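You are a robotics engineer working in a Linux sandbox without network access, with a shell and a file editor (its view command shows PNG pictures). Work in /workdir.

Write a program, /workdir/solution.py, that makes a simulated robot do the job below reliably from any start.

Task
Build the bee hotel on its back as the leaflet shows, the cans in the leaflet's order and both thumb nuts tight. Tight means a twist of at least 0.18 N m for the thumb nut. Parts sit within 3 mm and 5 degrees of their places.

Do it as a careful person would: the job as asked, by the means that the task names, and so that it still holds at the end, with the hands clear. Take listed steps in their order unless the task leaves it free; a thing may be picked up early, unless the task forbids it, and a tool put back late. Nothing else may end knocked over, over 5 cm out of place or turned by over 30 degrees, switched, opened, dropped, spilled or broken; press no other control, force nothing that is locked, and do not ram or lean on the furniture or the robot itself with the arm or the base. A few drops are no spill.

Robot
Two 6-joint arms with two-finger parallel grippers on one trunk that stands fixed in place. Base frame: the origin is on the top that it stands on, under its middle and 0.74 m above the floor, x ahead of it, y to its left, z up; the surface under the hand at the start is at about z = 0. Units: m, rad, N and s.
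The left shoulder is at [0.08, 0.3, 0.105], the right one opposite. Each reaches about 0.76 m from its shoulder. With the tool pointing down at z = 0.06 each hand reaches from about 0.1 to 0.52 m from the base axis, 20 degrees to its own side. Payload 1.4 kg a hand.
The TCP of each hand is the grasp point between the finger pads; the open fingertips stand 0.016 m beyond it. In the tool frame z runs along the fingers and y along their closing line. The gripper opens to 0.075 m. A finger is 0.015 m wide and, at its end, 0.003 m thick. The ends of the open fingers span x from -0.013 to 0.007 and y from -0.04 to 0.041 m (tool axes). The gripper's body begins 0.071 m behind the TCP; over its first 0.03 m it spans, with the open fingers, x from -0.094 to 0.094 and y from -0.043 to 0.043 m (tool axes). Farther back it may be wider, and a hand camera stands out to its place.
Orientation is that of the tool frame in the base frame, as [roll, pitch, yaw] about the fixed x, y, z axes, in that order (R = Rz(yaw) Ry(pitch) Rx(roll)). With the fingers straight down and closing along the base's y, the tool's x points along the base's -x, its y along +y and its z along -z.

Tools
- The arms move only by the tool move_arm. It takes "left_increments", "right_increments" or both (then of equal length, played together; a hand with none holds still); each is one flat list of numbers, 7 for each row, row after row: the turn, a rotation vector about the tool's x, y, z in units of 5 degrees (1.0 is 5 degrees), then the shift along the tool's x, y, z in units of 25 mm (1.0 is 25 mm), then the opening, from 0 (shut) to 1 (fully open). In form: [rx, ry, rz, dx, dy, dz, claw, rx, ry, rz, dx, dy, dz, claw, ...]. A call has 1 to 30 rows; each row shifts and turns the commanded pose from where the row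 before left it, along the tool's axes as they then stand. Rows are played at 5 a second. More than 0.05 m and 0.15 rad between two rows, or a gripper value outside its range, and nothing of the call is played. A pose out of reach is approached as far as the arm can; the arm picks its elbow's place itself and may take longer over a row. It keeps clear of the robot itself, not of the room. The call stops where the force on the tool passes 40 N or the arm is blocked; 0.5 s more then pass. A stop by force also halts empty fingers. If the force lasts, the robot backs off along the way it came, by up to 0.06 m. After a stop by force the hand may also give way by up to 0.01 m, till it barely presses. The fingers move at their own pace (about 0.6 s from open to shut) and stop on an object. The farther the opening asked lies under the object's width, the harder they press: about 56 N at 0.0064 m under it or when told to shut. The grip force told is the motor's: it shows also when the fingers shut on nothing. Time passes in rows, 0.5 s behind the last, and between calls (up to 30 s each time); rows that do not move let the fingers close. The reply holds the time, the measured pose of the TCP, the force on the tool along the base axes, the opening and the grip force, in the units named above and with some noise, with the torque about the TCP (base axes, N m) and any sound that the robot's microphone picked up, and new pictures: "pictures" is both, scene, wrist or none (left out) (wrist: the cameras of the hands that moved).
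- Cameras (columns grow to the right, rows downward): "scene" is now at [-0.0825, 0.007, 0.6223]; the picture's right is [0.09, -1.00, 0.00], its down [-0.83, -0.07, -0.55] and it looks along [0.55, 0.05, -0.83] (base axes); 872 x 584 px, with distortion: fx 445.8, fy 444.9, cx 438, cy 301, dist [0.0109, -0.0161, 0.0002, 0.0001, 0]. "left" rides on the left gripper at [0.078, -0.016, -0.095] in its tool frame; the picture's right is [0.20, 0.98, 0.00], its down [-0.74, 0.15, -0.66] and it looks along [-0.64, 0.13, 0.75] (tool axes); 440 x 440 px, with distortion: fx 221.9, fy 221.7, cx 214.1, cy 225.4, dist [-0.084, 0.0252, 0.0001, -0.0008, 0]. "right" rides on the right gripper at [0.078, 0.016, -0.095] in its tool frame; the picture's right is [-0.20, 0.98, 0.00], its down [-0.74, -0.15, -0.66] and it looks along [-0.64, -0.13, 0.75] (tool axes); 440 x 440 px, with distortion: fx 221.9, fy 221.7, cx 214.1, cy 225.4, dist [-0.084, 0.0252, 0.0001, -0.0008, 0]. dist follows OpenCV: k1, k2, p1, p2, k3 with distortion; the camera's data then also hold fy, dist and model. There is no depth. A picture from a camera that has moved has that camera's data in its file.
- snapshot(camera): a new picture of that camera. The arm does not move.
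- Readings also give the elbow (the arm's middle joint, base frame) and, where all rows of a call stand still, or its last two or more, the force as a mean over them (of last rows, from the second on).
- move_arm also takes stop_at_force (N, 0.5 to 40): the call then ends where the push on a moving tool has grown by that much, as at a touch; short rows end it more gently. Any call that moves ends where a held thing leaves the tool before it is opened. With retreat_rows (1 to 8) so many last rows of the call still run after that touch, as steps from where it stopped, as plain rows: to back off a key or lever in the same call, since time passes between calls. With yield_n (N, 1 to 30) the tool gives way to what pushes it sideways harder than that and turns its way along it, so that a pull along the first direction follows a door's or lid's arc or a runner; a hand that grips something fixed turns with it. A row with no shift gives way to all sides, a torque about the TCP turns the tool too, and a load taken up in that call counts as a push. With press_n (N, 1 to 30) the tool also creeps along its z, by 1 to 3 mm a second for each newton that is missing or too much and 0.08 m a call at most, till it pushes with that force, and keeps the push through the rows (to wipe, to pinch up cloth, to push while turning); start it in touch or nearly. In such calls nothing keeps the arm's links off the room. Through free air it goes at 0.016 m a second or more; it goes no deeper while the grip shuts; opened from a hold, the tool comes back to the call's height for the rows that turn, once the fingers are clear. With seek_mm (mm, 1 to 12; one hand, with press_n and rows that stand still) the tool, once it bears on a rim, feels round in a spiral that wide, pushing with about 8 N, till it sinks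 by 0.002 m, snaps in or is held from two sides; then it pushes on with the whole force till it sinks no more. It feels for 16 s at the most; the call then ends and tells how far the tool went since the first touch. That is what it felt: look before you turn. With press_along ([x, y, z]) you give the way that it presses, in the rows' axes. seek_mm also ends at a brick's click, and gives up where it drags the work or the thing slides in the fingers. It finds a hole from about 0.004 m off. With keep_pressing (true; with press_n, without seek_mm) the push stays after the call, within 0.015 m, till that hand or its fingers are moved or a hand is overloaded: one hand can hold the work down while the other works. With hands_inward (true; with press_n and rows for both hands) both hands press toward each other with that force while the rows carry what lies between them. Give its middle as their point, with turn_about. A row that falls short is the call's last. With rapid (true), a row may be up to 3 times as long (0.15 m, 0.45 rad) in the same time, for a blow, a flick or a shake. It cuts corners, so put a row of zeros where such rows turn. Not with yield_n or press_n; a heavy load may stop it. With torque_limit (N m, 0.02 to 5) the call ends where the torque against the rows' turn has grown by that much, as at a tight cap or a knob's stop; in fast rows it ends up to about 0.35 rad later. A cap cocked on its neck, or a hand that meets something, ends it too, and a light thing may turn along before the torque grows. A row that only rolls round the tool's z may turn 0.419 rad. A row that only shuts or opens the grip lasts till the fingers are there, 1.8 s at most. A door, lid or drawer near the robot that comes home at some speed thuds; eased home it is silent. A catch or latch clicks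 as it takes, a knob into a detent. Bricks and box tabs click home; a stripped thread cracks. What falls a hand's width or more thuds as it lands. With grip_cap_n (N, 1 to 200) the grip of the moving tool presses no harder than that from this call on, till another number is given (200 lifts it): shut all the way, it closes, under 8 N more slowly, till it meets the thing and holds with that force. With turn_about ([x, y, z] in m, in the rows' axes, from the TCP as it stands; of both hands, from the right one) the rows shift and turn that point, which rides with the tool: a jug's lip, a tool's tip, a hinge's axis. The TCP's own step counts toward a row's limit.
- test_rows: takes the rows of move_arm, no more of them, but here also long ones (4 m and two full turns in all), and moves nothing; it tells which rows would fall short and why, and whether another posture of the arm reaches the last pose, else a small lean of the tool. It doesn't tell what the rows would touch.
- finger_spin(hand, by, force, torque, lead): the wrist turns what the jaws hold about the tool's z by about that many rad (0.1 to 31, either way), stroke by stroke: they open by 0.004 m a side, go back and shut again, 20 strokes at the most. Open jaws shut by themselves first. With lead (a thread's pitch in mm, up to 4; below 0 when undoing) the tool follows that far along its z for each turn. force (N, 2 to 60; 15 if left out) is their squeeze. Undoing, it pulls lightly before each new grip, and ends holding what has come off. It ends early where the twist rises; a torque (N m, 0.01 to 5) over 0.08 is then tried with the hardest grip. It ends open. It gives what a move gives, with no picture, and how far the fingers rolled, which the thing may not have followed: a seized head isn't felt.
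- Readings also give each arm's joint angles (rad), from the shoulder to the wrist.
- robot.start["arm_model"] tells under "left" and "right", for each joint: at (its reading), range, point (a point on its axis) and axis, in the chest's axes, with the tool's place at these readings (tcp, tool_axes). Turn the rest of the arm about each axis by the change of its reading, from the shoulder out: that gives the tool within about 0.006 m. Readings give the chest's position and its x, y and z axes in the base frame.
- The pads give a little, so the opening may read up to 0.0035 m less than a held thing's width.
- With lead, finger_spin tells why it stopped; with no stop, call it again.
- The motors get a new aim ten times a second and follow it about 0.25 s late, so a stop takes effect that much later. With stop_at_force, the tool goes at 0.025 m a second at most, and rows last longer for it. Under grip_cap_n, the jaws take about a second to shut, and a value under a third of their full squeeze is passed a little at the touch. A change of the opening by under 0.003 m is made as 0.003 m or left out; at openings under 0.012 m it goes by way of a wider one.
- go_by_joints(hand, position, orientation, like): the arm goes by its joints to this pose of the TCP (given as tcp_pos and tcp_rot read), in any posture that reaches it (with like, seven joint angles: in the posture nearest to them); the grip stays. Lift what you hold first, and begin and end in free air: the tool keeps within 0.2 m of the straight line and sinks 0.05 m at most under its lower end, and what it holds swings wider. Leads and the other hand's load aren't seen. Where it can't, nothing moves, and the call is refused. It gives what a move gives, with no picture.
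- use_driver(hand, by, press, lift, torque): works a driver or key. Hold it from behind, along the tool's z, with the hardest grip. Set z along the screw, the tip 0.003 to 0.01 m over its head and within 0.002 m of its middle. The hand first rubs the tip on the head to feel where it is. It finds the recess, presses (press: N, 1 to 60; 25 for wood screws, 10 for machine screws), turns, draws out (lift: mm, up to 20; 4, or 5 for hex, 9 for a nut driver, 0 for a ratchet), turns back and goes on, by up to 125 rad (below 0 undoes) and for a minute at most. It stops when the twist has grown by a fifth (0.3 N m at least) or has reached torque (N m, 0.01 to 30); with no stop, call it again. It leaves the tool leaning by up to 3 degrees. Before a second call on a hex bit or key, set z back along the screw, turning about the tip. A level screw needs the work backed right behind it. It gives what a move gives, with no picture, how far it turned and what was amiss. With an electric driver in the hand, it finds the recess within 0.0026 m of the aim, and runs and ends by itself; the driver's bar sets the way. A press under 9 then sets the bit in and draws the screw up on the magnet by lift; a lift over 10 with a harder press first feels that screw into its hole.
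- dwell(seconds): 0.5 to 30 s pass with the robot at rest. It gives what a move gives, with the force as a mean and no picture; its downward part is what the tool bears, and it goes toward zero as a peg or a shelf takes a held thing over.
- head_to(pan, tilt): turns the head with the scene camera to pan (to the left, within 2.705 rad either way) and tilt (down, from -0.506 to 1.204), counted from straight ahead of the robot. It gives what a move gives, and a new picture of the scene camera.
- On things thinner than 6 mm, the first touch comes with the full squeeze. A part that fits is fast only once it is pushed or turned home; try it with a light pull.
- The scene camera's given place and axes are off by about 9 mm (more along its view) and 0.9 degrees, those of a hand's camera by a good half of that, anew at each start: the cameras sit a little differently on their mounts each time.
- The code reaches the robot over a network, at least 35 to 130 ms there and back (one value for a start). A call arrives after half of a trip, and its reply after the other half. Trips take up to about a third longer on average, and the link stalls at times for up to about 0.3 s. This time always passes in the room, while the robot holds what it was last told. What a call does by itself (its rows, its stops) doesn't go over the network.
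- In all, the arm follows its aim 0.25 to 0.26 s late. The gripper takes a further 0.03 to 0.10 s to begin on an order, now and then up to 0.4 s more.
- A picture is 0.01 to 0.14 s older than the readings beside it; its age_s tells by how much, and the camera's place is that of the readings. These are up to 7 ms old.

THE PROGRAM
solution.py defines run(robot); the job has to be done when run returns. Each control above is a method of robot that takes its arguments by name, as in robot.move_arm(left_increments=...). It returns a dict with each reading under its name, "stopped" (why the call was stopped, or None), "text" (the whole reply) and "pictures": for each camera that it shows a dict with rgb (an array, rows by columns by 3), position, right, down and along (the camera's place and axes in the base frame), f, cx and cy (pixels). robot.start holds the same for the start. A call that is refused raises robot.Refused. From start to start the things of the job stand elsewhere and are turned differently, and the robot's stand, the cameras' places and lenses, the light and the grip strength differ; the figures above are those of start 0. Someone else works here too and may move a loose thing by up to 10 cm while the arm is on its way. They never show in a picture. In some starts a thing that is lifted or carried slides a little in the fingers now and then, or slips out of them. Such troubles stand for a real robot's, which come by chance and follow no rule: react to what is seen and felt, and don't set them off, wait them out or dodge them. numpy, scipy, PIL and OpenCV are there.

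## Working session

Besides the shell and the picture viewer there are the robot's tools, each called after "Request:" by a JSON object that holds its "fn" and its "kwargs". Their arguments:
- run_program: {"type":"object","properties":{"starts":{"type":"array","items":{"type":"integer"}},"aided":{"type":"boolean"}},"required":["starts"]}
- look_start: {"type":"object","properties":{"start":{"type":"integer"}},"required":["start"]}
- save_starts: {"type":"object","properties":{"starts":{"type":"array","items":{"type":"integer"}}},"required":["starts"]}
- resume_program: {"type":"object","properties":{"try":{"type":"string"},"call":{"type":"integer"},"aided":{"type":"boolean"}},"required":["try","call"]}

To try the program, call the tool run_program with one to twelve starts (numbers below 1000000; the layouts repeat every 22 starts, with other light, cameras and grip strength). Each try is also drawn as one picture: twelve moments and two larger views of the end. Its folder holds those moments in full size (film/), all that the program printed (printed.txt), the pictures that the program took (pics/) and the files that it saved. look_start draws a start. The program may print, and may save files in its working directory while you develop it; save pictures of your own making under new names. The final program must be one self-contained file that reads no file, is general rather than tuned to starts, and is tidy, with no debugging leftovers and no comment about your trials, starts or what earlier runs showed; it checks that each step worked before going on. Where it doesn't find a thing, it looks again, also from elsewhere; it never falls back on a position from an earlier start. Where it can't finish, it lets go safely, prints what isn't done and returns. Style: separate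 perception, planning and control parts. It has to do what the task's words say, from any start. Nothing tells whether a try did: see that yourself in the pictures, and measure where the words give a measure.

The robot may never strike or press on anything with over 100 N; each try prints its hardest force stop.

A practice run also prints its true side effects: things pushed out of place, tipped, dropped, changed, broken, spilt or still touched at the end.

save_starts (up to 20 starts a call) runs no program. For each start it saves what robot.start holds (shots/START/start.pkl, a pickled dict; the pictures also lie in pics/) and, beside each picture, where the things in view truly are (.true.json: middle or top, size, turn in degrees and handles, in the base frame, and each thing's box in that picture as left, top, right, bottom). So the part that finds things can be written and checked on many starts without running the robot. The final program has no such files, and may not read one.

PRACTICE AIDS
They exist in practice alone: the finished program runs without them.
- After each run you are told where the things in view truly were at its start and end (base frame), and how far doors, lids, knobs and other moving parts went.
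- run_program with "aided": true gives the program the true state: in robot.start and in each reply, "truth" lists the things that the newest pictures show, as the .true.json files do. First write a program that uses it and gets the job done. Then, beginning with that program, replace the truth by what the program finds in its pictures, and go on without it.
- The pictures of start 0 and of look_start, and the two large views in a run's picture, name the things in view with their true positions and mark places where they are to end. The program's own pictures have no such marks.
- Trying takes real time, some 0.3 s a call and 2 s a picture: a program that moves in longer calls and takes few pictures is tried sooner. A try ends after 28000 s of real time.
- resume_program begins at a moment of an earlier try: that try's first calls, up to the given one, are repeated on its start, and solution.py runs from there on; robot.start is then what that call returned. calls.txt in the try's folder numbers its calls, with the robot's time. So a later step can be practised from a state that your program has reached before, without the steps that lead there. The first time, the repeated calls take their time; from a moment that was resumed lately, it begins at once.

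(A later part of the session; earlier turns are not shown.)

```bash
cd /workdir && cat src/b_things.py devrun.py build.py
```

```text
# ======================================================================================
# The kit. A thing's origin is the middle of its foot; the frame's x points to the gable.
# ======================================================================================

FLOOR, POCKET, SHELF, WALL, STUD_TOP = 10.0, 26.3, 42.5, 56.0, 76.8     # heights in the frame
SLOTS = (-54.8, 11.2)
CORK_HOLES = ((33.9, 53.9), (33.9, -53.9))
LOG_HOLE = (45.8, 0.0)
STUDS = ((87.3, 45.0), (87.3, -45.0))
CAN_SPOTS = ((-86.8, 55.8), (-86.8, 0.0), (-86.8, -55.8))   # left to right, as the leaflet draws them
BLOCK_HOLES = [(x * 13.45, y * 21.0) for x in (1, -1) for y in (3, 1, -1, -3)]
RACK_HOLES = [(x * 21.0, y * 22.0, 6.0) for x in (1, -1) for y in (3, 1, -1, -3)]
STAND_SLOTS = [(-26.0, 0.0, 8.0), (26.0, 0.0, 8.0)]
ROOF_THICKNESS = 14.0
THREAD, THREAD_PITCH, THREAD_MOUTH = 5.7, 1.0, 1.9      # a nut's way down its stud, and how far it sinks before that
BLOCK_SPOT, BLOCK_HOLE_DEPTH = (-21.8, 0.0), 40.0
CAN_COLOURS = ("red", "yellow", "blue")
TURN_STEP = 15 * DEG


def frame_shape():
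    shape = Shape()
    outer = np.array([(-126.5, -97), (58.2, -97), (126, 0), (58.2, 97), (-126.5, 97)])
    inner = np.array([(-114.8, -84.8), (51.7, -84.8), (111.5, 0), (51.7, 84.8), (-114.8, 84.8)])
    for i in range(5):
        shape.add_slab([outer[i - 1], outer[i], inner[i], inner[i - 1]], 0, WALL, "cedar", 45)
    shape.add_slab(inner, 0, FLOOR, "cedar", 45)
    shape.add_slab(rectangle(16.5, 74, -70.3, 70.3), 0, SHELF, "cedar", 45)
    shape.add_walls(outer, 1.5, WALL)
    shape.add_path(inner[1:4], WALL)
    shape.add_path(inner[[4, 0]], WALL)
    shape.add_line((74, -45, SHELF), (74, 45, SHELF))
    for side in (-1, 1):
        cheeks = [slot + half for slot in SLOTS for half in (-4.35, 4.35)]
        notches = zip(np.repeat(cheeks, 2), side * np.array([84.8, 89.8, 89.8, 84.8] * 2))
        shape.add_path([(-114.8, side * 84.8), *notches, (51.7, side * 84.8)], WALL)
        for x in cheeks:
            shape.add_line((x, side * 84.8, FLOOR), (x, side * 84.8, WALL), 0.5)
        shape.add_line((16.5, side * 70.3, SHELF), (55, side * 70.3, SHELF))
    for centre, radius in zip((*CORK_HOLES, LOG_HOLE), (10.95, 10.95, 23.65)):
        shape.add_ring(centre, radius, SHELF)
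    for stud in STUDS:
        shape.add_rod(3.05, WALL, STUD_TOP, None, centre=stud, end_weights=(0, 1))
    return shape


def box_shape(depth, length, height, paint, **options):
    shape = Shape()
    shape.add_box(depth, length, height, paint, **options)
    return shape


def block_shape():
    shape = box_shape(56.2, 168, 62, "pine", foot=1.5)
    for hole in BLOCK_HOLES:
        shape.add_hole(hole, 8.47, 62)
    return shape


def cane_shape():
    shape = Shape()
    shape.add_rod(7.88, 1.2, 72, "bamboo", end_weights=(1, 0))
    shape.add_ring((0, 0), 7.4, 71.6)
    shape.add_ring((0, 0), 4.85, 72, 0.25, dark=1)
    return shape


def can_shape(colour):
    shape = Shape()
    shape.add_rod(26.2, 1.5, 72, colour, "reeds", end_weights=(0.6, 0))
    shape.add_ring((0, 0), 25.0, 72, dark=1)
    return shape


def cork_shape():
    shape = Shape()
    shape.add_rod(10.35, 2, 45, "cork")
    shape.add_hole((0, 0), 2.5, 45)
    return shape


def log_shape():
    shape = Shape()
    shape.add_rod(22.8, 3.5, 54, "bark", "pine")
    shape.add_hole((0, 0), 2.8, 54)
    return shape


def roof_shape():
    shape = Shape()
    outline = np.array([(52.1, 0), (-23.4, 107.8), (-55.2, 107.8), (20.3, 0), (-55.2, -107.8), (-23.4, -107.8)])
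    shape.add_slab(outline[:4], 0, ROOF_THICKNESS, "green")
    shape.add_slab(outline[[3, 4, 5, 0]], 0, ROOF_THICKNESS, "green")
    shape.add_walls(outline, 0, ROOF_THICKNESS, 0.6)
    for _, y in STUDS:
        shape.add_hole((0, y), 3.3, ROOF_THICKNESS)
    return shape


def nut_shape():
    shape = Shape()
    shape.add_rod(12.95, 3.5, 14, "brass", end_weights=(0.6, 0))
    shape.add_rod(8, 0, 3.5, None, end_weights=(0.6, 0))
    shape.add_ring((0, 0), 12.1, 14)
    shape.add_ring((0, 0), 3.0, 0, dark=-1)
    shape.add_hole((0, 0), 3.0, 14)
    return shape


def on_leaflet(places):
    """Points of the leaning A3 sheet, given as (to the left of its middle, up from its foot)."""
    places = np.asarray(places, float)
    return places[..., :1] * (0, 1, 0) + places[..., 1:] * (math.sin(30 * DEG), 0, math.cos(30 * DEG)) + 2 * UP


def leaflet_shape():
    shape, facing = Shape(), (-math.cos(30 * DEG), 0, math.sin(30 * DEG))
    sheet = on_leaflet(rectangle(-210, 210, 0, 298))
    shape.solids.append(Solid(np.vstack([sheet, sheet * (1, 1, 0) + (5, 0, 0)])))
    outlines = [rectangle(-210, 210, 0, 298)[[0, 1, 2, 3, 0]],
                [(134, 62), (139, 35), (139, 26), (87, 12), (66, 53)], [(-73, 53), (-73, 10), (-124, 10), (-124, 53)],
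                [(-71, 58), (-99, 79), (-127, 58)]]
    steps = [(y, z) for y in (151, 50, -50, -151) for z in (219, 131)]
    outlines += [np.add(step, [(16, 21), (32, -10), (32, -20), (-14, -31), (-29, 1)]) for step in steps]
    for corners in map(on_leaflet, outlines):
        for start, end in zip(corners, corners[1:]):
            shape.add_line(start, end)
    for centre in [*steps, (102, 47), (-99, 40)]:
        shape.add_spots(on_leaflet(np.add(centre, [(-16, 8), (20, -15), (-8, -20), (2, 15)])), facing, "print")
        shape.add_spots(on_leaflet(np.add(centre, [(-42, 0), (41, 12), (25, -31), (-35, -22)])), facing, "paper")
    shape.add_spots(on_leaflet([(y, 286) for y in range(-190, 40, 40)] + [(185, 30), (0, 30), (-185, 30)]), facing, "paper")
    shape.add_spots(on_leaflet([(118, 78), (90, 83), (69, 65), (-78, 61), (-99, 74), (-120, 61)]), facing, "green")
    return shape


@dataclass(eq=False)
class Kind:
    name: str
    shape: Shape
    period: float = 0.0         # the turn after which it looks the same; 0 for a round thing
    count: int = 1
    least: tuple = (0.5, 0.55)  # the colour score and the edge score at which it counts as found
    contents: tuple = ()        # (kind, place) of what stands in it at first
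    width: float = 0.0          # between the fingers
    depth: float = 0.0          # how far the fingertips reach below its top
    mass: float = 0.0           # kg
    lead_in: float = 2.0        # how far off sideways it still finds its seat
    holds: tuple = ((0.0, 0.0, 0.0),)   # where to grip it: x, y and the heading along the fingers' faces
    twist: float = 0.0          # how far it is turned in its seat before it is let go
    righted: "Kind" = None      # what a fallen part becomes by a quarter turn towards standing
    quarter: np.ndarray = None  # the axes of that kind in its own

    @property
    def upright(self):
        return self.righted.upright if self.righted else self

    @property
    def height(self):
        return self.shape.corners()[:, 2].max()

    @property
    def foot(self):
        """The corners of its foot; just the middle for a round thing."""
        corners = self.shape.corners()
        return corners[corners[:, 2] < 0.1] if self.period else np.zeros((1, 3))

    def turns(self):
        """The turns about its axis that leave it the same."""
        return level_poses([(0, 0, yaw) for yaw in np.arange(0, 2 * math.pi - 1e-6, self.period or TURN_STEP)])


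def fallen(kind, underside=None):
    """What a round part becomes on its side and, if the paint of its underside tells that from its top, on its head."""
    radius, height, shape = kind.width / 2, kind.height, kind.shape.with_contents([])
    if underside:
        shape.add_spots(at_height(np.vstack([circle(0.78 * radius, 10), circle(1, 3)]), 0), -UP, underside)
    on_side = pose_of(turn([0, 90 * DEG, 0]), (-height / 2, 0, radius))
    on_head = pose_of(turn([math.pi, 0, 0]), height * UP)
    ends = (height / 2 - min(0.3 * height, 12)) * np.array([1, 0, -1])
    lying = replace(kind, name=f"fallen {kind.name}", shape=Shape().with_contents([(shape, on_side)]), twist=0.0,
                    period=2 * math.pi if underside else math.pi, depth=radius + min(radius - 1.5, 11),
                    holds=tuple(itertools.product(ends, [0], (0, math.pi))), righted=kind, quarter=on_side)
    upturned = replace(kind, name=f"upturned {kind.name}", shape=Shape().with_contents([(shape, on_head)]), twist=0.0,
                       depth=max(kind.depth, 12.5), holds=((0, 0, 0), (0, 0, math.pi)),
                       righted=lying, quarter=on_head @ inverse(on_side))
    return (lying, upturned) if underside else (lying,)


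DIVIDER = Kind("divider", box_shape(8.1, 177.6, 45, "pine", foot=0.7), math.pi, 2, (0.4, 0.5),
               width=8.1, depth=11.5, mass=0.035, lead_in=1.0, holds=((0, -16, 90 * DEG),))
BLOCK = Kind("block", block_shape(), math.pi, 1, (0.5, 0.66), width=56.2, depth=14, mass=0.25, holds=((0, 0, 90 * DEG),))
CANE = Kind("cane", cane_shape(), 0, 8, width=15.7, depth=15, mass=0.008, lead_in=1.6)
CANS = {colour: Kind(f"{colour} can", can_shape(colour), 0, 1, (0.45, 0.58), width=52.4, depth=20, mass=0.06)
        for colour in CAN_COLOURS}
CORK = Kind("cork", cork_shape(), 0, 2, (0.65, 0.55), width=20.7, depth=11, mass=0.004)
LOG = Kind("log", log_shape(), 0, 1, (0.55, 0.6), width=45.6, depth=18, mass=0.05)
ROOF = Kind("roof", roof_shape(), 2 * math.pi, 1, (0.42, 0.6), width=26.0, depth=11.5, mass=0.05, lead_in=1.0,
            holds=tuple((36.2 - 0.7 * y, side * y, side * -55 * DEG + back)
                        for y in (24, 70) for side in (-1, 1) for back in (0, math.pi)))
NUT = Kind("thumb nut", nut_shape(), 0, 2, (0.6, 0.6), width=25.9, depth=10.5, mass=0.03, lead_in=0.8, twist=30 * DEG)
FRAME = Kind("frame", frame_shape(), 2 * math.pi, 1, (0.5, 0.6))
LEAFLET = Kind("leaflet", leaflet_shape(), 2 * math.pi, 1, (0.4, 0.45))
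RACK = Kind("rack", box_shape(80, 180, 26, "grey"), math.pi, 1, (0.45, 0.55), tuple((CANE, hole) for hole in RACK_HOLES))
STAND = Kind("stand", box_shape(90, 100, 22, "grey", pitch=12), math.pi, 1, (0.33, 0.48),
             tuple((DIVIDER, slot) for slot in STAND_SLOTS))
ON_THE_TABLE = (FRAME, LEAFLET, RACK, BLOCK, STAND, ROOF, *CANS.values(), LOG, NUT, CORK)
FALLEN = {CANE: fallen(CANE), LOG: fallen(LOG), CORK: fallen(CORK, "cork"), NUT: fallen(NUT, "brass"),
          **{can: fallen(can, colour) for colour, can in CANS.items()}}


# ======================================================================================
# The robot's body. The gripper is given in the tool's axes, x towards its camera.
# ======================================================================================

HANDS = ("left", "right")
FINGERTIP = 16.0
FULL_OPENING, FULL_GRIP = 75.0, 200
FIXTURES = [Solid.prism(circle(56, 12), 0, 45), Solid.prism(circle(32, 12, (-10, 0)), 0, 400),
            *(Solid.prism(rectangle(24, 96, y - 102, y + 102), 0, 6) for y in (-300, 300)),
            *(Solid.prism(circle(50, 12, (60, y)), 0, 140) for y in (-300, 300))]
BODY_ZONES = [((44, 0, 0), (-172, 0, 500), 39), ((0, 0, 28), (0, 0, 30), 71),      # capsules that the robot keeps its hands out of
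              *(((61, y, 0), (61, y, 139), 60) for y in (-300, 300)),
              *(((65, y - 80, 41), (65, y + 80, 41), 51) for y in (-300, 300))]


def other_hand(hand):
    return HANDS[1 - HANDS.index(hand)]


@functools.lru_cache(maxsize=None)
def gripper_solids(opening):
    """Two tips, two finger roots, the rail, the motor and the camera."""
    def finger(side, sections):
        return Solid([(x, side * (opening / 2 + y), z) for z, back, thickness in sections
                      for x, y in ((7.5, 0), (7.5, thickness), (back, 0), (back, thickness / 2))])

    tips = [finger(side, [(FINGERTIP, -5, 2.8), (-13.5, -30, 7.6)]) for side in (-1, 1)]
    roots = [finger(side, [(-13.5, -30, 7.6), (-52, -64, 25), (-71, -70, 25)]) for side in (-1, 1)]
    return (*tips, *roots, Solid.prism(rectangle(-94, 5, -50, 50), -101, -69),
            Solid.prism(circle(36, 8, (-44, 0)), -200, -100),
            Solid([(x, y, z) for y in (-40, 40) for x, z in ((58, -75), (94, -85), (100, -118), (-10, -135), (-10, -100))]))


def guard_points(hand, opening):
    """The points of a gripper that must not enter a zone round the robot's body."""
    pairs = [(x, side * y, z) for x, y, z in ((-5, opening / 2 + 12, -7), (-43, opening / 2 + 26, -48), (-79, 50, -70), (-5, 50, -60))
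             for side in (-1, 0, 1)]
    return np.array([*pairs, (-22, 0, -206), (80, -18 if hand == "left" else 18, -118)], float)


def finger_shape(hand, opening):
    """The edges by which a hand's camera sees its own fingers."""
    shape, near = Shape(), -1 if hand == "left" else 1
    for side, outer, inner in (
            (near, [(6.6, 2.8, 14), (6.7, 7.6, -13.4), (6.7, 25.2, -55.6), (6.4, 25.3, -63.8)], (-0.6, 2.5)),
            (-near, [(6.6, 3.0, 14), (7.1, 7.4, -13.7), (6.7, 23.1, -50.3), (5.3, 24.7, -63.3)], (-0.3, 2.5))):
        for path in (outer, [(-6.0, inner[0], 12), (-52.8, inner[1], -40)]):
            corners = (np.array(path) + (0, opening / 2, 0)) * (1, side, 1)
            for start, end in zip(corners, corners[1:]):
                shape.add_line(start, end)
    return shape


def arm_solids(linkage):
    """Hulls round the links at their home pose, each with the number of the joint that carries it."""
    def hull(*balls):
        ball = np.vstack([at_height(circle(1, 8), 0), at_height(circle(0.65, 4), 0.9), at_height(circle(0.65, 4), -0.9)])
        return Solid(np.vstack([centre + radius * ball for centre, radius in balls]))

    foot, shoulder, elbow, knuckle, yaw, _ = linkage.pivots
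    back = unit(np.cross(knuckle - elbow, linkage.axes[2]))
    return [(0, hull((foot - 35 * UP, 48), (foot, 48), (shoulder, 48))), (1, hull((shoulder, 40), (elbow, 44))),
            (2, hull((elbow, 52), (elbow + 60 * back + 0.25 * (knuckle - elbow), 52))),
            (2, hull((elbow + 60 * back + 0.25 * (knuckle - elbow), 44), (knuckle + 25 * back, 50))),
            (3, hull((knuckle, 44), (yaw, 38)))]
"""Development harness: runs src/ with logging."""
import glob,os,sys,time,pickle,traceback
import numpy as np, cv2
cv2.setNumThreads(1)
np.set_printoptions(precision=2,suppress=True,linewidth=220)
G={}
class Log:
    def __init__(s): s.f=None; s.calls=0; s.clock=0; s.t0=time.time(); s.view=None; s.im=None; s.n=0; s.world=None; s.tag=''; s.record=[]
    def w(s,*a):
        if s.f is None: s.f=open('log.txt','a')
        print('%4d %6.1f'%(s.calls,s.clock),*a,file=s.f,flush=True)
    def canvas(s,view):
        if view is not s.view:
            s.flush(); s.view=view; s.n+=1; s.name='ov/%03d_%s.jpg'%(s.calls,view.camera); s.s=2 if view.camera!='scene' else 1.5
            s.im=cv2.resize((255*(view.rgb[:,:,::-1]/255.)**.75).astype(np.uint8),None,fx=s.s,fy=s.s,interpolation=cv2.INTER_CUBIC)
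            if os.path.exists(s.name): s.im=cv2.imread(s.name)
        return s.im
    def flush(s):
        if s.im is not None: os.makedirs('ov',exist_ok=True); cv2.imwrite(s.name,s.im,[1,88]); s.im=None; s.view=None
    def dots(s,view,shape,pose,col,bl=()):
        im=s.canvas(view); o=G['Outline'](view,shape,pose,list(bl))
        for p in view.project(G['apply'](pose,o.points)): cv2.circle(im,tuple(np.round(((p+.5)*s.s-.5)*16).astype(int).tolist()),12,col,-1,cv2.LINE_AA,4)
L=Log()
def tw(t): return '[%s | %s]'%(' '.join('%.2f'%x for x in np.degrees(t[:3])),' '.join('%.1f'%x for x in t[3:]))
def ps(P): return '(%.1f %.1f %.1f y%.1f l%.1f)'%(*P[:3,3],np.degrees(G['yaw_of'](P)),np.degrees(G['lean_of'](P)))
def note(what,*a):
    if isinstance(what,G['Thing']):
        view,fit,exp=a[:3]
        if fit is None: return L.w('   see',what.kind.name,None,*a[3:])
        L.w('   see',view.camera,what.kind.name,'%.2f s%.0f n%d'%(fit.score,fit.surprise,fit.count),tw(G['twist_between'](exp,fit.pose)),*a[3:])
        L.dots(view,what.kind.shape,fit.pose,(0,255,0) if fit.score>=.85*what.kind.least[1] else (0,0,255),L.world.blockers(view.camera,[what]))
    elif what=='fingers':
        view,fit=a; L.w('   fingers',view.camera,fit and '%.2f s%.0f'%(fit.score,fit.surprise))
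        if fit: L.dots(view,G['finger_shape'](view.camera,L.world.tools[view.camera].opening),fit.pose,(255,255,0))
    elif what=='sightings':
        if a[2]: L.w('   sightings',a[0].camera,a[1].name,' '.join('%.2f/%.2f@%d,%d'%(x.colour,x.fit.score,*x.pose[:2,3]) for x in sorted(a[2],key=lambda x:-x.merit)[:3]))
    elif what=='adopt':
        L.w('  adopt',a[1].kind.name,ps(a[1].pose()),'merit %.2f'%a[2].merit); L.dots(a[0],a[1].kind.shape,a[2].fit.pose,(255,0,255))
    elif what=='call':
        name,args,r=a; L.calls+=1; L.clock=r.get('clock',L.clock); L.flush()
        L.record.append((name,args,{k:v for k,v in r.items() if k not in('pictures','text')}))
        if name not in('snapshot',):
            h=args.get('hand') or ('left' if 'left_increments' in args else 'right' if 'right_increments' in args else None)
            short={k:(len(v)//7 if 'increments' in k else v) for k,v in args.items()}
            odd={k:v for k,v in r.items() if not any(x in k for x in('tcp_','contact_force','_torque','gripper_','joint angles','elbow','mean force','chest','head pan','joints allow','pictures','text','clock','truth')) and v is not None}
            if odd or name not in('move_arm','go_by_joints') or (len(short)>1 and name=='move_arm'): L.w('  call',name,short,odd,*([r[h+'_contact_force'],r[h+'_torque'],r[h+'_gripper_width']] if h and h+'_torque' in r else []))
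        L.last=r
    elif what=='follow':
        arm=a[0]; L.w('     mv',arm.hand[0],'d',np.degrees(a[1]),'err',np.degrees(a[2]),'bias',np.degrees(arm.bias),'F',L.last.get(arm.hand+'_contact_force'))
    elif what=='settle': L.w('    settle %.2f %.2f'%a[1:])
    elif what=='order': L.w('  order',a[1])
    elif what=='world': L.world=a[0]
    elif what=='checkpoint': checkpoint(*a)
    else: L.w(what,*[ps(x) if isinstance(x,np.ndarray) and x.shape==(4,4) else ('%.2f'%x if isinstance(x,float) else np.array(x) if isinstance(x,tuple) else x) for x in a])
def kinds(m): return {k.name:k for k in [*m.ON_THE_TABLE,m.DIVIDER,m.CANE,*[k for f in getattr(m,"FALLEN",{}).values() for k in f]]}
def save(obj,name,robot=None):
    m=sys.modules['devsrc']
    class P(pickle.Pickler):
        def persistent_id(s,o):
            if isinstance(o,m.Kind): return o.name
            if robot is not None and o is robot: return 'robot'
            if isinstance(o,m.View): return 'view'
    P(open(name,'wb')).dump(obj)
def restore(name,robot=None):
    m=sys.modules['devsrc']; K=kinds(m)
    class U(pickle.Unpickler):
        def persistent_load(s,i): return robot if i=='robot' else K.get(i)
    return U(open(name,'rb')).load()
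def checkpoint(job):
    os.makedirs('cp',exist_ok=True); save(job,'cp/%d.pkl'%L.calls,job.link.robot); L.w('checkpoint')
def resume(robot,run,call):
    job=restore('/workdir/runs/%s/cp/%d.pkl'%(run,call),robot); L.world=job.world; L.calls=call; return job
def load(path=None):
    G['note']=note; G['__name__']='devsrc'
    import types; m=types.ModuleType('devsrc'); sys.modules['devsrc']=m
    src=''.join(open(f).read() for f in sorted(glob.glob('/workdir/src/*.py')))
    if path: src=open(path).read()
    open('all.py','w').write(src); m.note=note
    exec(compile(src,os.path.abspath('all.py'),'exec'),m.__dict__); G.update(m.__dict__); return m
def finish():
    L.flush(); pickle.dump(L.record,open('record.pkl','wb')); print('calls',L.calls,'clock',L.clock,'real %.0f'%(time.time()-L.t0),'cpu %.0f'%time.process_time())
def droppy(m,chance,seed=0,most=99):
    "lets go of parts during their carry, to practise the recovery; chance: kind name -> probability"
    rng=np.random.default_rng(seed); arrive,follow=m.Placing.arrive,m.Arm.follow; st={'armed':False,'n':0}
    def arr(s):
        st['armed']=bool(s.seat.owner) and st['n']<most and rng.random()<chance.get(s.kind.name,0)*(0.15 if s.part.has_fallen else 1)
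        try: arrive(s)
        finally: st['armed']=False
    def fol(s,path):
        if not(st['armed'] and s.tool.held and len(path)>3): return follow(s,path)
        st['armed']=False; st['n']+=1; k=int(rng.integers(1,min(len(path)-1,14))); poses=s.tool.linkage.forward(s.commands_for(np.array(path[:k+2]))[0]); rows=[]
        for i,pose in enumerate(poses):
            parts=m.math.ceil(max(1e-9,*np.linalg.norm(m.twist_between(s.command,pose).reshape(2,3),axis=1)/(0.14,45)))
            for left in range(parts,0,-1):
                step=m.twist_between(s.command,pose)/left; s.command=m.twisted(s.command,step)
                rows+=[*(step[:3]/(5*m.DEG)),*(step[3:]/25),0 if i<k else min(1,(s.tool.held.kind.width+8)/75)]
        r=s.link.call('move_arm',**{s.hand+'_increments':[float(x) for x in rows[:210]]})[0]; s.command=m.read_pose(r,s.hand) if r['stopped'] or len(rows)>210 else s.command
        L.w('SETBACK dropped on purpose',s.tool.held.kind.name,ps(s.tool.held.pose())); s.link.call('dwell',seconds=1.0)
        return s.set_fingers(0)
    m.Placing.arrive,m.Arm.follow=arr,fol
"python3 build.py final|dev : writes solution.py"
import sys,glob,re
src=''.join(open(f).read() for f in sorted(glob.glob('/workdir/src/*.py')))
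if sys.argv[1]=='final':
    out=''.join(l for l in src.splitlines(True) if not l.rstrip().endswith('#dev'))
    assert 'note(' not in out
else:
    out='''import sys; sys.path.insert(0,'/workdir')
import devrun, traceback
def run(robot):
    m=devrun.load()
    try: m.run(robot)
    except Exception: print(traceback.format_exc(-3,False)[-700:])
    devrun.finish()
'''
open('/workdir/solution.py','w').write(out); print(len(out.splitlines()),'lines')
```

```bash
cd /workdir && cat src/a_geometry.py src/b_shape.py src/d_view.py
```

```text
import functools
import itertools
import math
from dataclasses import dataclass, replace

import cv2
import numpy as np
from scipy import ndimage
from scipy.optimize import linear_sum_assignment
from scipy.spatial import ConvexHull
from scipy.spatial.transform import Rotation

# ======================================================================================
# Geometry. Lengths are in mm and angles in rad; a pose is a 4 x 4 matrix, and a twist
# is a small change of a pose in its own axes: three turns, then three shifts.
# ======================================================================================

DEG = math.pi / 180
UP = np.array([0.0, 0.0, 1.0])


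def turn(vector):
    return cv2.Rodrigues(np.asarray(vector, float))[0]


def turn_vector(matrix):
    return Rotation.from_matrix(matrix).as_rotvec()


def pose_of(rotation=None, place=(0, 0, 0)):
    pose = np.eye(4)
    if rotation is not None:
        pose[:3, :3] = rotation
    pose[:3, 3] = place
    return pose


def level_pose(x, y, z=0.0, yaw=0.0):
    return pose_of(turn([0, 0, yaw]), (x, y, z))


def level_poses(places):
    """Upright poses on the table for any stack of (x, y, yaw)."""
    x, y, yaw = np.moveaxis(np.asarray(places, float), -1, 0)
    poses = np.tile(np.eye(4), x.shape + (1, 1))
    poses[..., 0, 0], poses[..., 0, 1], poses[..., 0, 3] = np.cos(yaw), -np.sin(yaw), x
    poses[..., 1, 0], poses[..., 1, 1], poses[..., 1, 3] = np.sin(yaw), np.cos(yaw), y
    return poses


def inverse(pose):
    return pose_of(pose[:3, :3].T, -pose[:3, :3].T @ pose[:3, 3])


def apply(pose, points):
    return np.asarray(points, float) @ pose[:3, :3].T + pose[:3, 3]


def shifted(pose, shift):
    return pose_of(pose[:3, :3], pose[:3, 3] + shift)


def twisted(pose, twist):
    return pose @ pose_of(turn(twist[:3]), twist[3:])


def twist_between(start, end):
    step = inverse(start) @ end
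    return np.r_[turn_vector(step[:3, :3]), step[:3, 3]]


def skew(v):
    return np.array([[0, -v[2], v[1]], [v[2], 0, -v[0]], [-v[1], v[0], 0]])


def adjoint(pose):
    """Carries a twist from a child's axes to its parent's; pose is the child in the parent."""
    rotation = pose[:3, :3]
    return np.block([[rotation, np.zeros((3, 3))], [skew(pose[:3, 3]) @ rotation, rotation]])


def unit(vectors):
    return vectors / np.maximum(np.linalg.norm(vectors, axis=-1, keepdims=True), 1e-12)


def distance_to_segment(points, start, end):
    span, offsets = np.subtract(end, start), points - start
    shares = np.clip((offsets * span).sum(-1) / (span * span).sum(-1), 0, 1)
    return np.linalg.norm(offsets - shares[..., None] * span, axis=-1)


def wrap(angle, period=2 * math.pi):
    return (angle + period / 2) % period - period / 2


def yaw_of(pose):
    return math.atan2(pose[1, 0], pose[0, 0])


def lean_of(pose):
    return math.acos(min(1.0, max(-1.0, pose[2, 2])))


def circle(radius, count, centre=(0, 0)):
    angles = np.arange(count) * 2 * math.pi / count
    return np.c_[np.cos(angles), np.sin(angles)] * radius + centre


def rectangle(x0, x1, y0, y1):
    return np.array([(x0, y0), (x1, y0), (x1, y1), (x0, y1)], float)


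def grid(x0, x1, y0, y1, pitch):
    return np.stack(np.meshgrid(np.arange(x0, x1 + 1e-6, pitch), np.arange(y0, y1 + 1e-6, pitch)), -1)


def at_height(outline, z):
    outline = np.asarray(outline, float).reshape(-1, 2)
    return np.c_[outline, np.full(len(outline), float(z))]


class Solid:
    """A convex body, given by its corners."""

    def __init__(self, corners):
        self.corners = np.asarray(corners, float)
        self.planes = np.unique(ConvexHull(self.corners).equations.round(5), axis=0)
        self.centre = (self.corners.min(0) + self.corners.max(0)) / 2
        self.radius = np.linalg.norm(self.corners - self.centre, axis=1).max()

    @classmethod
    def prism(cls, outline, bottom, top):
        return cls(np.vstack([at_height(outline, bottom), at_height(outline, top)]))

    def distance(self, points):
        """A lower bound of the distance to each point; below zero inside."""
        return (points @ self.planes[:, :3].T + self.planes[:, 3]).max(-1)

    def hides(self, eye, points, margin):
        """Whether the body, grown by margin, lies between the eye and each point."""
        gap = self.planes[:, :3] @ eye + self.planes[:, 3] - margin
        rate = (points - eye) @ self.planes[:, :3].T
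        reach = -gap / np.where(np.abs(rate) < 1e-9, 1e-9, rate)
        enter = np.where(rate < 0, reach, 0).max(1)
        leave = np.where(rate >= 0, reach, 1).min(1)
        return np.maximum(enter, 0) < np.minimum(leave, 1)


class Shape:
    """The model of a thing: convex solids, and the edges and coloured spots that a camera sees on it."""

    def __init__(self):
        self.solids, self.rods, self.strokes = [], [], []
        self.spots, self.normals, self.paints = np.zeros((0, 3)), np.zeros((0, 3)), np.zeros(0, str)

    def add_spots(self, points, normals, paint):
        points = np.reshape(points, (-1, 3))
        self.spots = np.vstack([self.spots, points])
        self.normals = np.vstack([self.normals, np.broadcast_to(normals, points.shape)])
        self.paints = np.r_[self.paints, [paint] * len(points)]

    def keep_spots(self, keep):
        self.spots, self.normals, self.paints = self.spots[keep], self.normals[keep], self.paints[keep]

    def add_line(self, start, end, weight=1.0):
        start, end = np.asarray(start, float), np.asarray(end, float)
        count = max(2, min(20, int(np.linalg.norm(end - start) / 4)))
        points = start + np.outer((np.arange(count) + 1) / (count + 1), end - start)
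        self.strokes.append((points, np.tile(unit(end - start), (count, 1)), weight, 0))

    def add_path(self, corners, z, weight=1.0):
        corners = at_height(corners, z)
        for start, end in zip(corners, corners[1:]):
            self.add_line(start, end, weight)

    def add_ring(self, centre, radius, z, weight=1.0, dark=0):
        """dark is 1 for a hole seen from above and -1 for one seen from below."""
        spokes = circle(1, 12 if radius < 4.5 else 20 if radius < 15 else 36)
        tangents = at_height(spokes @ [[0, 1], [-1, 0]], 0)
        self.strokes.append((at_height(spokes * radius + centre, z), tangents, weight, dark))

    def add_hole(self, centre, radius, z, paint="hole"):
        self.add_ring(centre, radius, z, dark=1)
        self.keep_spots(np.linalg.norm(self.spots - (*centre, z), axis=1) > radius + 1.5)
        self.add_spots(at_height(circle(radius * 0.35, 3, centre), z), UP, paint)

    def add_slab(self, outline, bottom, top, paint, pitch=20):
        """A prism with coloured spots, but without edges. The outline runs anticlockwise."""
        outline = np.asarray(outline, float)
        self.solids.append(Solid.prism(outline, bottom, top))
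        centre = outline.mean(0)
        for start, end in zip(outline, np.roll(outline, -1, 0)):
            count = max(1, int(np.linalg.norm(end - start) / pitch))
            along = start + np.outer((np.arange(count) + 0.5) / count, end - start)
            outward = unit(end - start) @ [[0, -1], [1, 0]]
            self.add_spots(at_height(along - outward * min(4, (start - centre) @ outward), top), UP, paint)
            for share in (0.3, 0.75):
                self.add_spots(at_height(along, bottom + (top - bottom) * share), (*outward, 0), paint)

    def add_walls(self, outline, bottom, top, foot_weight=0.3):
        """The edges of a prism."""
        self.add_path([*outline, outline[0]], top)
        self.add_path([*outline, outline[0]], bottom, foot_weight)
        for x, y in outline:
            self.add_line((x, y, bottom), (x, y, top))

    def add_box(self, depth, length, height, paint, foot=0.0, foot_weight=0.3, pitch=20):
        outline = rectangle(-depth / 2, depth / 2, -length / 2, length / 2)
        self.add_slab(outline, 0, height, paint, pitch)
        self.add_walls(outline, foot, height, foot_weight)

    def add_rod(self, radius, bottom, top, paint, end_paint=None, centre=(0, 0), end_weights=(0.6, 1.0)):
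        self.solids.append(Solid.prism(circle(radius, 16, centre), bottom, top))
        self.rods.append((np.array([(*centre, bottom), (*centre, top)], float), radius))
        for z, weight in zip((bottom, top), end_weights):
            if weight:
                self.add_ring(centre, radius, z, weight)
        if paint:
            for share in np.linspace(0.15, 0.85, 3) if top - bottom > 20 else [0.5]:
                self.add_spots(at_height(circle(radius, 12, centre), bottom + (top - bottom) * share),
                               at_height(circle(1, 12), 0), paint)
            self.add_spots(at_height(circle(radius * 0.78, 10, centre), top), UP, end_paint or paint)

    def with_contents(self, contents):
        """This shape together with others, given as (shape, pose in it)."""
        whole = Shape()
        for shape, pose in [(self, np.eye(4)), *contents]:
            whole.solids += [Solid(apply(pose, solid.corners)) for solid in shape.solids]
            whole.rods += [(apply(pose, ends), radius) for ends, radius in shape.rods]
            whole.strokes += [(apply(pose, points), tangents @ pose[:3, :3].T, weight, dark)
                              for points, tangents, weight, dark in shape.strokes]
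            whole.spots = np.vstack([whole.spots, apply(pose, shape.spots)])
            whole.normals = np.vstack([whole.normals, shape.normals @ pose[:3, :3].T])
            whole.paints = np.r_[whole.paints, shape.paints]
        return whole

    def main_paint(self):
        paints, amounts = np.unique(self.paints, return_counts=True)
        return paints[amounts.argmax()]

    def corners(self):
        return np.vstack([solid.corners for solid in self.solids])

    def edges(self, eye):
        """Points, tangents, weights, dark sides and stroke numbers of all edges, seen from eye."""
        strokes = list(self.strokes)
        for (start, end), radius in self.rods:
            axis, count = unit(end - start), max(3, int(np.linalg.norm(end - start) / 4))
            away = np.cross(axis, np.cross(eye - start, axis))
            half = math.acos(min(1.0, radius / max(np.linalg.norm(away), 1e-6)))
            points = start + np.outer((np.arange(count) + 1) / (count + 1), end - start)
            for angle in (-half, half):
                strokes.append((points + radius * turn(angle * axis) @ unit(away), np.tile(axis, (count, 1)), 1.0, 0))
        sizes = [len(stroke[0]) for stroke in strokes]
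        return (np.vstack([stroke[0] for stroke in strokes]), np.vstack([stroke[1] for stroke in strokes]),
                np.repeat([stroke[2] for stroke in strokes], sizes),
                np.repeat([stroke[3] for stroke in strokes], sizes), np.repeat(np.arange(len(strokes)), sizes))


# ======================================================================================
# Perception: pictures
# ======================================================================================

# A paint's logarithmic green, red over green and blue over green, less the table's; then their deviations.
PAINTS = {
    "table": ((0.0, 0.0, 0.0), (0.45, 0.035, 0.05)),
    "cedar": ((-0.67, 0.24, -0.11), (0.4, 0.05, 0.07)),
    "pine": ((-0.27, 0.12, -0.14), (0.3, 0.045, 0.06)),
    "hole": ((-1.3, 0.12, -0.4), (0.45, 0.25, 0.4)),
    "bamboo": ((-0.38, 0.04, -0.41), (0.35, 0.04, 0.1)),
    "grey": ((-0.62, -0.045, 0.135), (0.35, 0.045, 0.06)),
    "red": ((-1.15, 0.88, 0.0), (0.4, 0.22, 0.12)),
    "yellow": ((-0.15, 0.1, -1.05), (0.4, 0.08, 0.3)),
    "blue": ((-0.75, -0.4, 0.67), (0.4, 0.15, 0.18)),
    "reeds": ((-0.8, 0.08, -0.02), (0.4, 0.07, 0.09)),
    "cork": ((-0.35, 0.15, -0.12), (0.35, 0.045, 0.055)),
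    "bark": ((-1.08, 0.065, 0.045), (0.3, 0.05, 0.07)),
    "green": ((-0.5, -0.62, -0.22), (0.4, 0.16, 0.1)),
    "brass": ((-0.4, 0.16, -0.77), (0.45, 0.07, 0.2)),
    "paper": ((0.2, -0.14, 0.24), (0.3, 0.05, 0.07)),
    "print": ((-0.5, 0.08, 0.0), (0.45, 0.15, 0.17)),
}


def sample(image, pixels):
    """Bilinear values of an image at pixels of any shape (..., 2)."""
    flat = np.asarray(pixels, np.float32).reshape(-1, 2)
    padded = np.zeros((-(-len(flat) // 512) * 512 or 512, 2), np.float32)
    padded[:len(flat)] = flat
    values = cv2.remap(image, padded.reshape(-1, 512, 2), None, cv2.INTER_LINEAR, borderMode=cv2.BORDER_REPLICATE)
    return values.reshape((-1,) + image.shape[2:])[:len(flat)].reshape(np.shape(pixels)[:-1] + image.shape[2:])


class View:
    """One picture with its lens, and the camera's pose as the robot reads it."""

    def __init__(self, camera, picture):
        self.camera = camera
        self.rgb = np.asarray(picture["rgb"])[..., :3]
        self.image = self.rgb.astype(np.float32)
        self.size = np.array(self.rgb.shape[1::-1])
        self.focal = np.array([picture["f"], picture.get("fy", picture["f"])], float)
        self.centre = np.array([picture["cx"], picture["cy"]], float)
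        self.lens = np.array(picture.get("dist", np.zeros(5)), float)
        axes = np.array([picture["right"], picture["down"], picture["along"]]).T
        self.read_pose = pose_of(Rotation.from_matrix(axes).as_matrix(), np.array(picture["position"]) * 1000)
        self.gradients, self.likenesses = {}, {}
        self.table_tint = None

    def project(self, points):
        """Pixels of points that are given in the camera's axes."""
        depth = np.maximum(points[..., 2], 1.0)
        x, y = np.clip(points[..., 0] / depth, -2, 2), np.clip(points[..., 1] / depth, -2, 2)
        k1, k2, p1, p2, k3 = self.lens
        r2 = x * x + y * y
        gain = 1 + r2 * (k1 + r2 * (k2 + r2 * k3))
        return np.stack([x * gain + 2 * p1 * x * y + p2 * (r2 + 2 * x * x),
                         y * gain + 2 * p2 * x * y + p1 * (r2 + 2 * y * y)], -1) * self.focal + self.centre

    def rays(self, pixels):
        pixels = np.asarray(pixels, float)
        rays = np.concatenate([(pixels - self.centre) / self.focal, np.ones(pixels.shape[:-1] + (1,))], -1)
        for _ in range(8):
            rays[..., :2] += (pixels - self.project(rays)) / self.focal
        return rays

    def shows(self, points, pixels=None, border=3):
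        pixels = self.project(points) if pixels is None else pixels
        ahead = points[..., 2] > np.maximum(10, 0.55 * np.linalg.norm(points[..., :2], axis=-1))
        return ahead & (pixels > border).all(-1) & (pixels < self.size - 1 - border).all(-1)

    def tints(self):
        return np.log(cv2.GaussianBlur(self.image, (0, 0), 0.7) + 6) @ np.float32([[0, 1, 0], [1, -1, -1], [0, 0, 1]])

    def likeness(self, paint):
        """For each pixel, from 0 to 1, how surely it shows this paint and not the table."""
        def kernel(name):
            mean, deviation = np.float32(PAINTS[name])
            return 1 / (1 + (((self.tints - self.table_tint - mean) / deviation) ** 2).sum(-1) / 6) ** 4

        if paint not in self.likenesses:
            own = kernel(paint)
            self.likenesses[paint] = own if paint == "table" else own / (own + self.likeness("table") + 0.04)
        return self.likenesses[paint]

    def gradient(self, blur):
        """The colour gradients along columns and rows, relative to the local brightness."""
        if blur not in self.gradients:
            smooth = cv2.GaussianBlur(self.image, (0, 0), blur)
            level = cv2.GaussianBlur(self.image.mean(2), (0, 0), 5)[..., None] + 25
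            self.gradients[blur] = [cv2.Sobel(smooth, -1, dx, 1 - dx, ksize=3, scale=(blur + 0.5) / 8) / level
                                    for dx in (1, 0)]
        return self.gradients[blur]

    def contrast(self, pixels, normals, dark, blur):
        """How strong an edge across each normal is; with dark set, only one that darkens that way."""
        along_u, along_v = (sample(image, pixels) for image in self.gradient(blur))
        across = along_u * normals[..., :1] + along_v * normals[..., 1:]
        mean = across.mean(-1, keepdims=True)
        strength = np.sqrt(mean[..., 0] ** 2 + 6 * ((across - mean) ** 2).mean(-1))
        return np.where(dark * mean[..., 0] > 0, 0, strength)


@dataclass
class Fit:
    pose: np.ndarray            # of the thing, in the camera's axes
    information: np.ndarray     # what the picture tells about that pose's twist
    pull: np.ndarray            # how the picture draws on that twist, against the expectation
    score: float                # the share of the model's edges that the picture shows
    surprise: float             # the squared distance from the expected pose, in deviations
    count: int


class Outline:
    """The visible edge points of one thing in one view, for finding that thing's pose."""

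    def __init__(self, view, shape, pose, blockers):
        """pose is the thing in the camera's axes; blockers are (solid, its pose there, margin)."""
        self.view = view
        points, tangents, weights, dark, strokes = shape.edges(inverse(pose)[:3, 3])
        keep = view.shows(apply(pose, points))
        own = [(solid, pose, -0.25) for solid in shape.solids]
        keep[keep] = in_sight(apply(pose, points[keep]), own + blockers)
        self.points, self.tangents, self.weights, self.dark, self.strokes = (
            values[keep] for values in (points, tangents, weights, dark, strokes))

    def project(self, pose):
        """Pixels and normals of the points, and how a twist of the thing moves each along its normal."""
        nudges = np.vstack([np.zeros(3), 0.01 * np.eye(3)])
        pixels, *nudged = self.view.project(apply(pose, self.points + nudges[:, None]))
        slopes = (np.stack(nudged, -1) - pixels[..., None]) / 0.01
        along = unit(np.einsum("nij,nj->ni", slopes, self.tangents))
        normals = np.c_[along[:, 1], -along[:, 0]]
        pull = np.einsum("ni,nij->nj", normals, slopes)
        return pixels, normals, np.c_[np.cross(self.points, pull), pull]

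    def match(self, pose, reach):
        """Each point's distance to the nearest good edge, the trust in that edge, and the slopes."""
        pixels, normals, slopes = self.project(pose)
        steps = np.arange(-math.ceil(2 * reach + 1), math.ceil(2 * reach + 1) + 0.1, 0.5)
        along = np.c_[-normals[:, 1], normals[:, 0]]
        spots = pixels[:, None] + steps[:, None] * normals[:, None]
        strength = sum(self.view.contrast(spots + side * along[:, None], normals[:, None], self.dark[:, None], 0.6)
                       for side in (-1, 0, 1)) / 3
        before, here, after = strength[:, :-2], strength[:, 1:-1], strength[:, 2:]
        peaks = (here >= before) & (here > after)
        merit = peaks * here / (here + 0.06) * np.exp(-0.5 * (steps[1:-1] / reach) ** 2)
        rows, best = np.arange(len(pixels)), merit.argmax(1)
        before, here, after = before[rows, best], here[rows, best], after[rows, best]
        offsets = steps[1:-1][best] + 0.25 * (before - after) / np.minimum(before - 2 * here + after, -1e-9)
        trust = peaks[rows, best] * here ** 2 / (here ** 2 + 0.03 ** 2)
        return np.clip(offsets, steps[0], steps[-1]), trust, slopes

    def blur_of(self, pose, prior):
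        """By how many pixels the edges may lie off."""
        slopes = self.project(pose)[2]
        return math.sqrt(np.percentile(((slopes @ prior) * slopes).sum(1), 80))

    def fit(self, start, expected, prior, reach):
        """Draws the model from start onto the picture's edges, beginning so many pixels off."""
        pose, stiffness = start, np.linalg.inv(prior)
        for reach in [wide for wide in (6, 4, 3, 2, 1.5) if wide <= reach] + [1.2, 1.0]:
            offsets, trust, slopes = self.match(pose, reach)
            pull, step = stiffness @ twist_between(pose, expected), np.zeros(6)
            for _ in range(3):
                weights = 4 * trust * self.weights / (1 + ((offsets - slopes @ step) / (0.45 * reach)) ** 2) ** 2
                information = slopes.T @ (weights[:, None] * slopes)
                step = np.linalg.solve(information + stiffness, slopes.T @ (weights * offsets) + pull)
            pose = twisted(pose, step)
        hits = trust * np.exp(-0.5 * ((offsets - slopes @ step) / 0.6) ** 2)
        twist = twist_between(expected, pose)
        return Fit(pose, information, stiffness @ twist, np.average(hits, weights=self.weights),
                   twist @ stiffness @ twist, len(hits))

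    def likely_poses(self, pose, prior, count):
        """The poses, among many drawn from the prior, at which most edges meet edges of the picture."""
        step = max(1, len(self.points) // 70)
        points, dark, normals = self.points[::step], self.dark[::step], self.project(pose)[1][::step]
        draws, root = np.random.default_rng(0).normal(size=(900, 6)), np.linalg.cholesky(prior)
        width = self.blur_of(pose, prior)
        for blur in (2.5, 1.5, 1.5):
            twists = draws @ root.T
            turned = Rotation.from_rotvec(twists[:, :3]).as_matrix() @ points.T
            pixels = self.view.project(apply(pose, turned.transpose(0, 2, 1) + twists[:, None, 3:]))
            contrast = self.view.contrast(pixels, normals, dark, blur)
            order = np.argsort(0.002 * (draws ** 2).sum(1) - (contrast / (contrast + 0.06)).mean(1))
            best = []
            for index in order[:200]:
                if len(best) < 8 and all(np.abs(pixels[index] - pixels[other]).mean() > blur for other in best):
                    best.append(index)
            jitter = np.random.default_rng(1).normal(size=(60, 1, 6)) * min(1.0, 1.2 * blur / width)
            draws = np.vstack([draws[best], (draws[best] + jitter).reshape(-1, 6)])
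        return [twisted(pose, twists[index]) for index in best[:count]]


def in_sight(points, blockers):
    """Which points, in a camera's axes, no blocker hides; blockers are (solid, its pose there, margin)."""
    clear, rays = np.ones(len(points), bool), unit(points)
    for solid, pose, margin in blockers:
        centre = pose[:3, :3] @ solid.centre + pose[:3, 3]
        near = clear & (centre @ centre - np.maximum(rays @ centre, 0) ** 2 < (solid.radius + 2 * abs(margin)) ** 2)
        if near.any():
            back = inverse(pose)
            clear[near] = ~solid.hides(back[:3, 3], apply(back, points[near]), margin)
    return clear


def best_fit(view, shape, expected, prior, blockers, least=12):
    """Fits a shape that is expected at a pose in the camera's axes; None if too little of it shows."""
    outline = Outline(view, shape, expected, blockers)
    if len(outline.points) < least:
        return None
    blur = outline.blur_of(expected, prior)
    fit = outline.fit(expected, expected, prior, max(1.5, 2 * blur))
    if blur > 2:
        fits = [outline.fit(start, expected, prior, 3) for start in outline.likely_poses(expected, prior, 3)]
        fit = max([fit, *fits], key=lambda fit: fit.score - 0.003 * fit.surprise)
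    if blur > 1:
        outline = Outline(view, shape, fit.pose, blockers)
        fit = outline.fit(fit.pose, expected, prior, 1.5) if len(outline.points) >= least else None
    return fit
```

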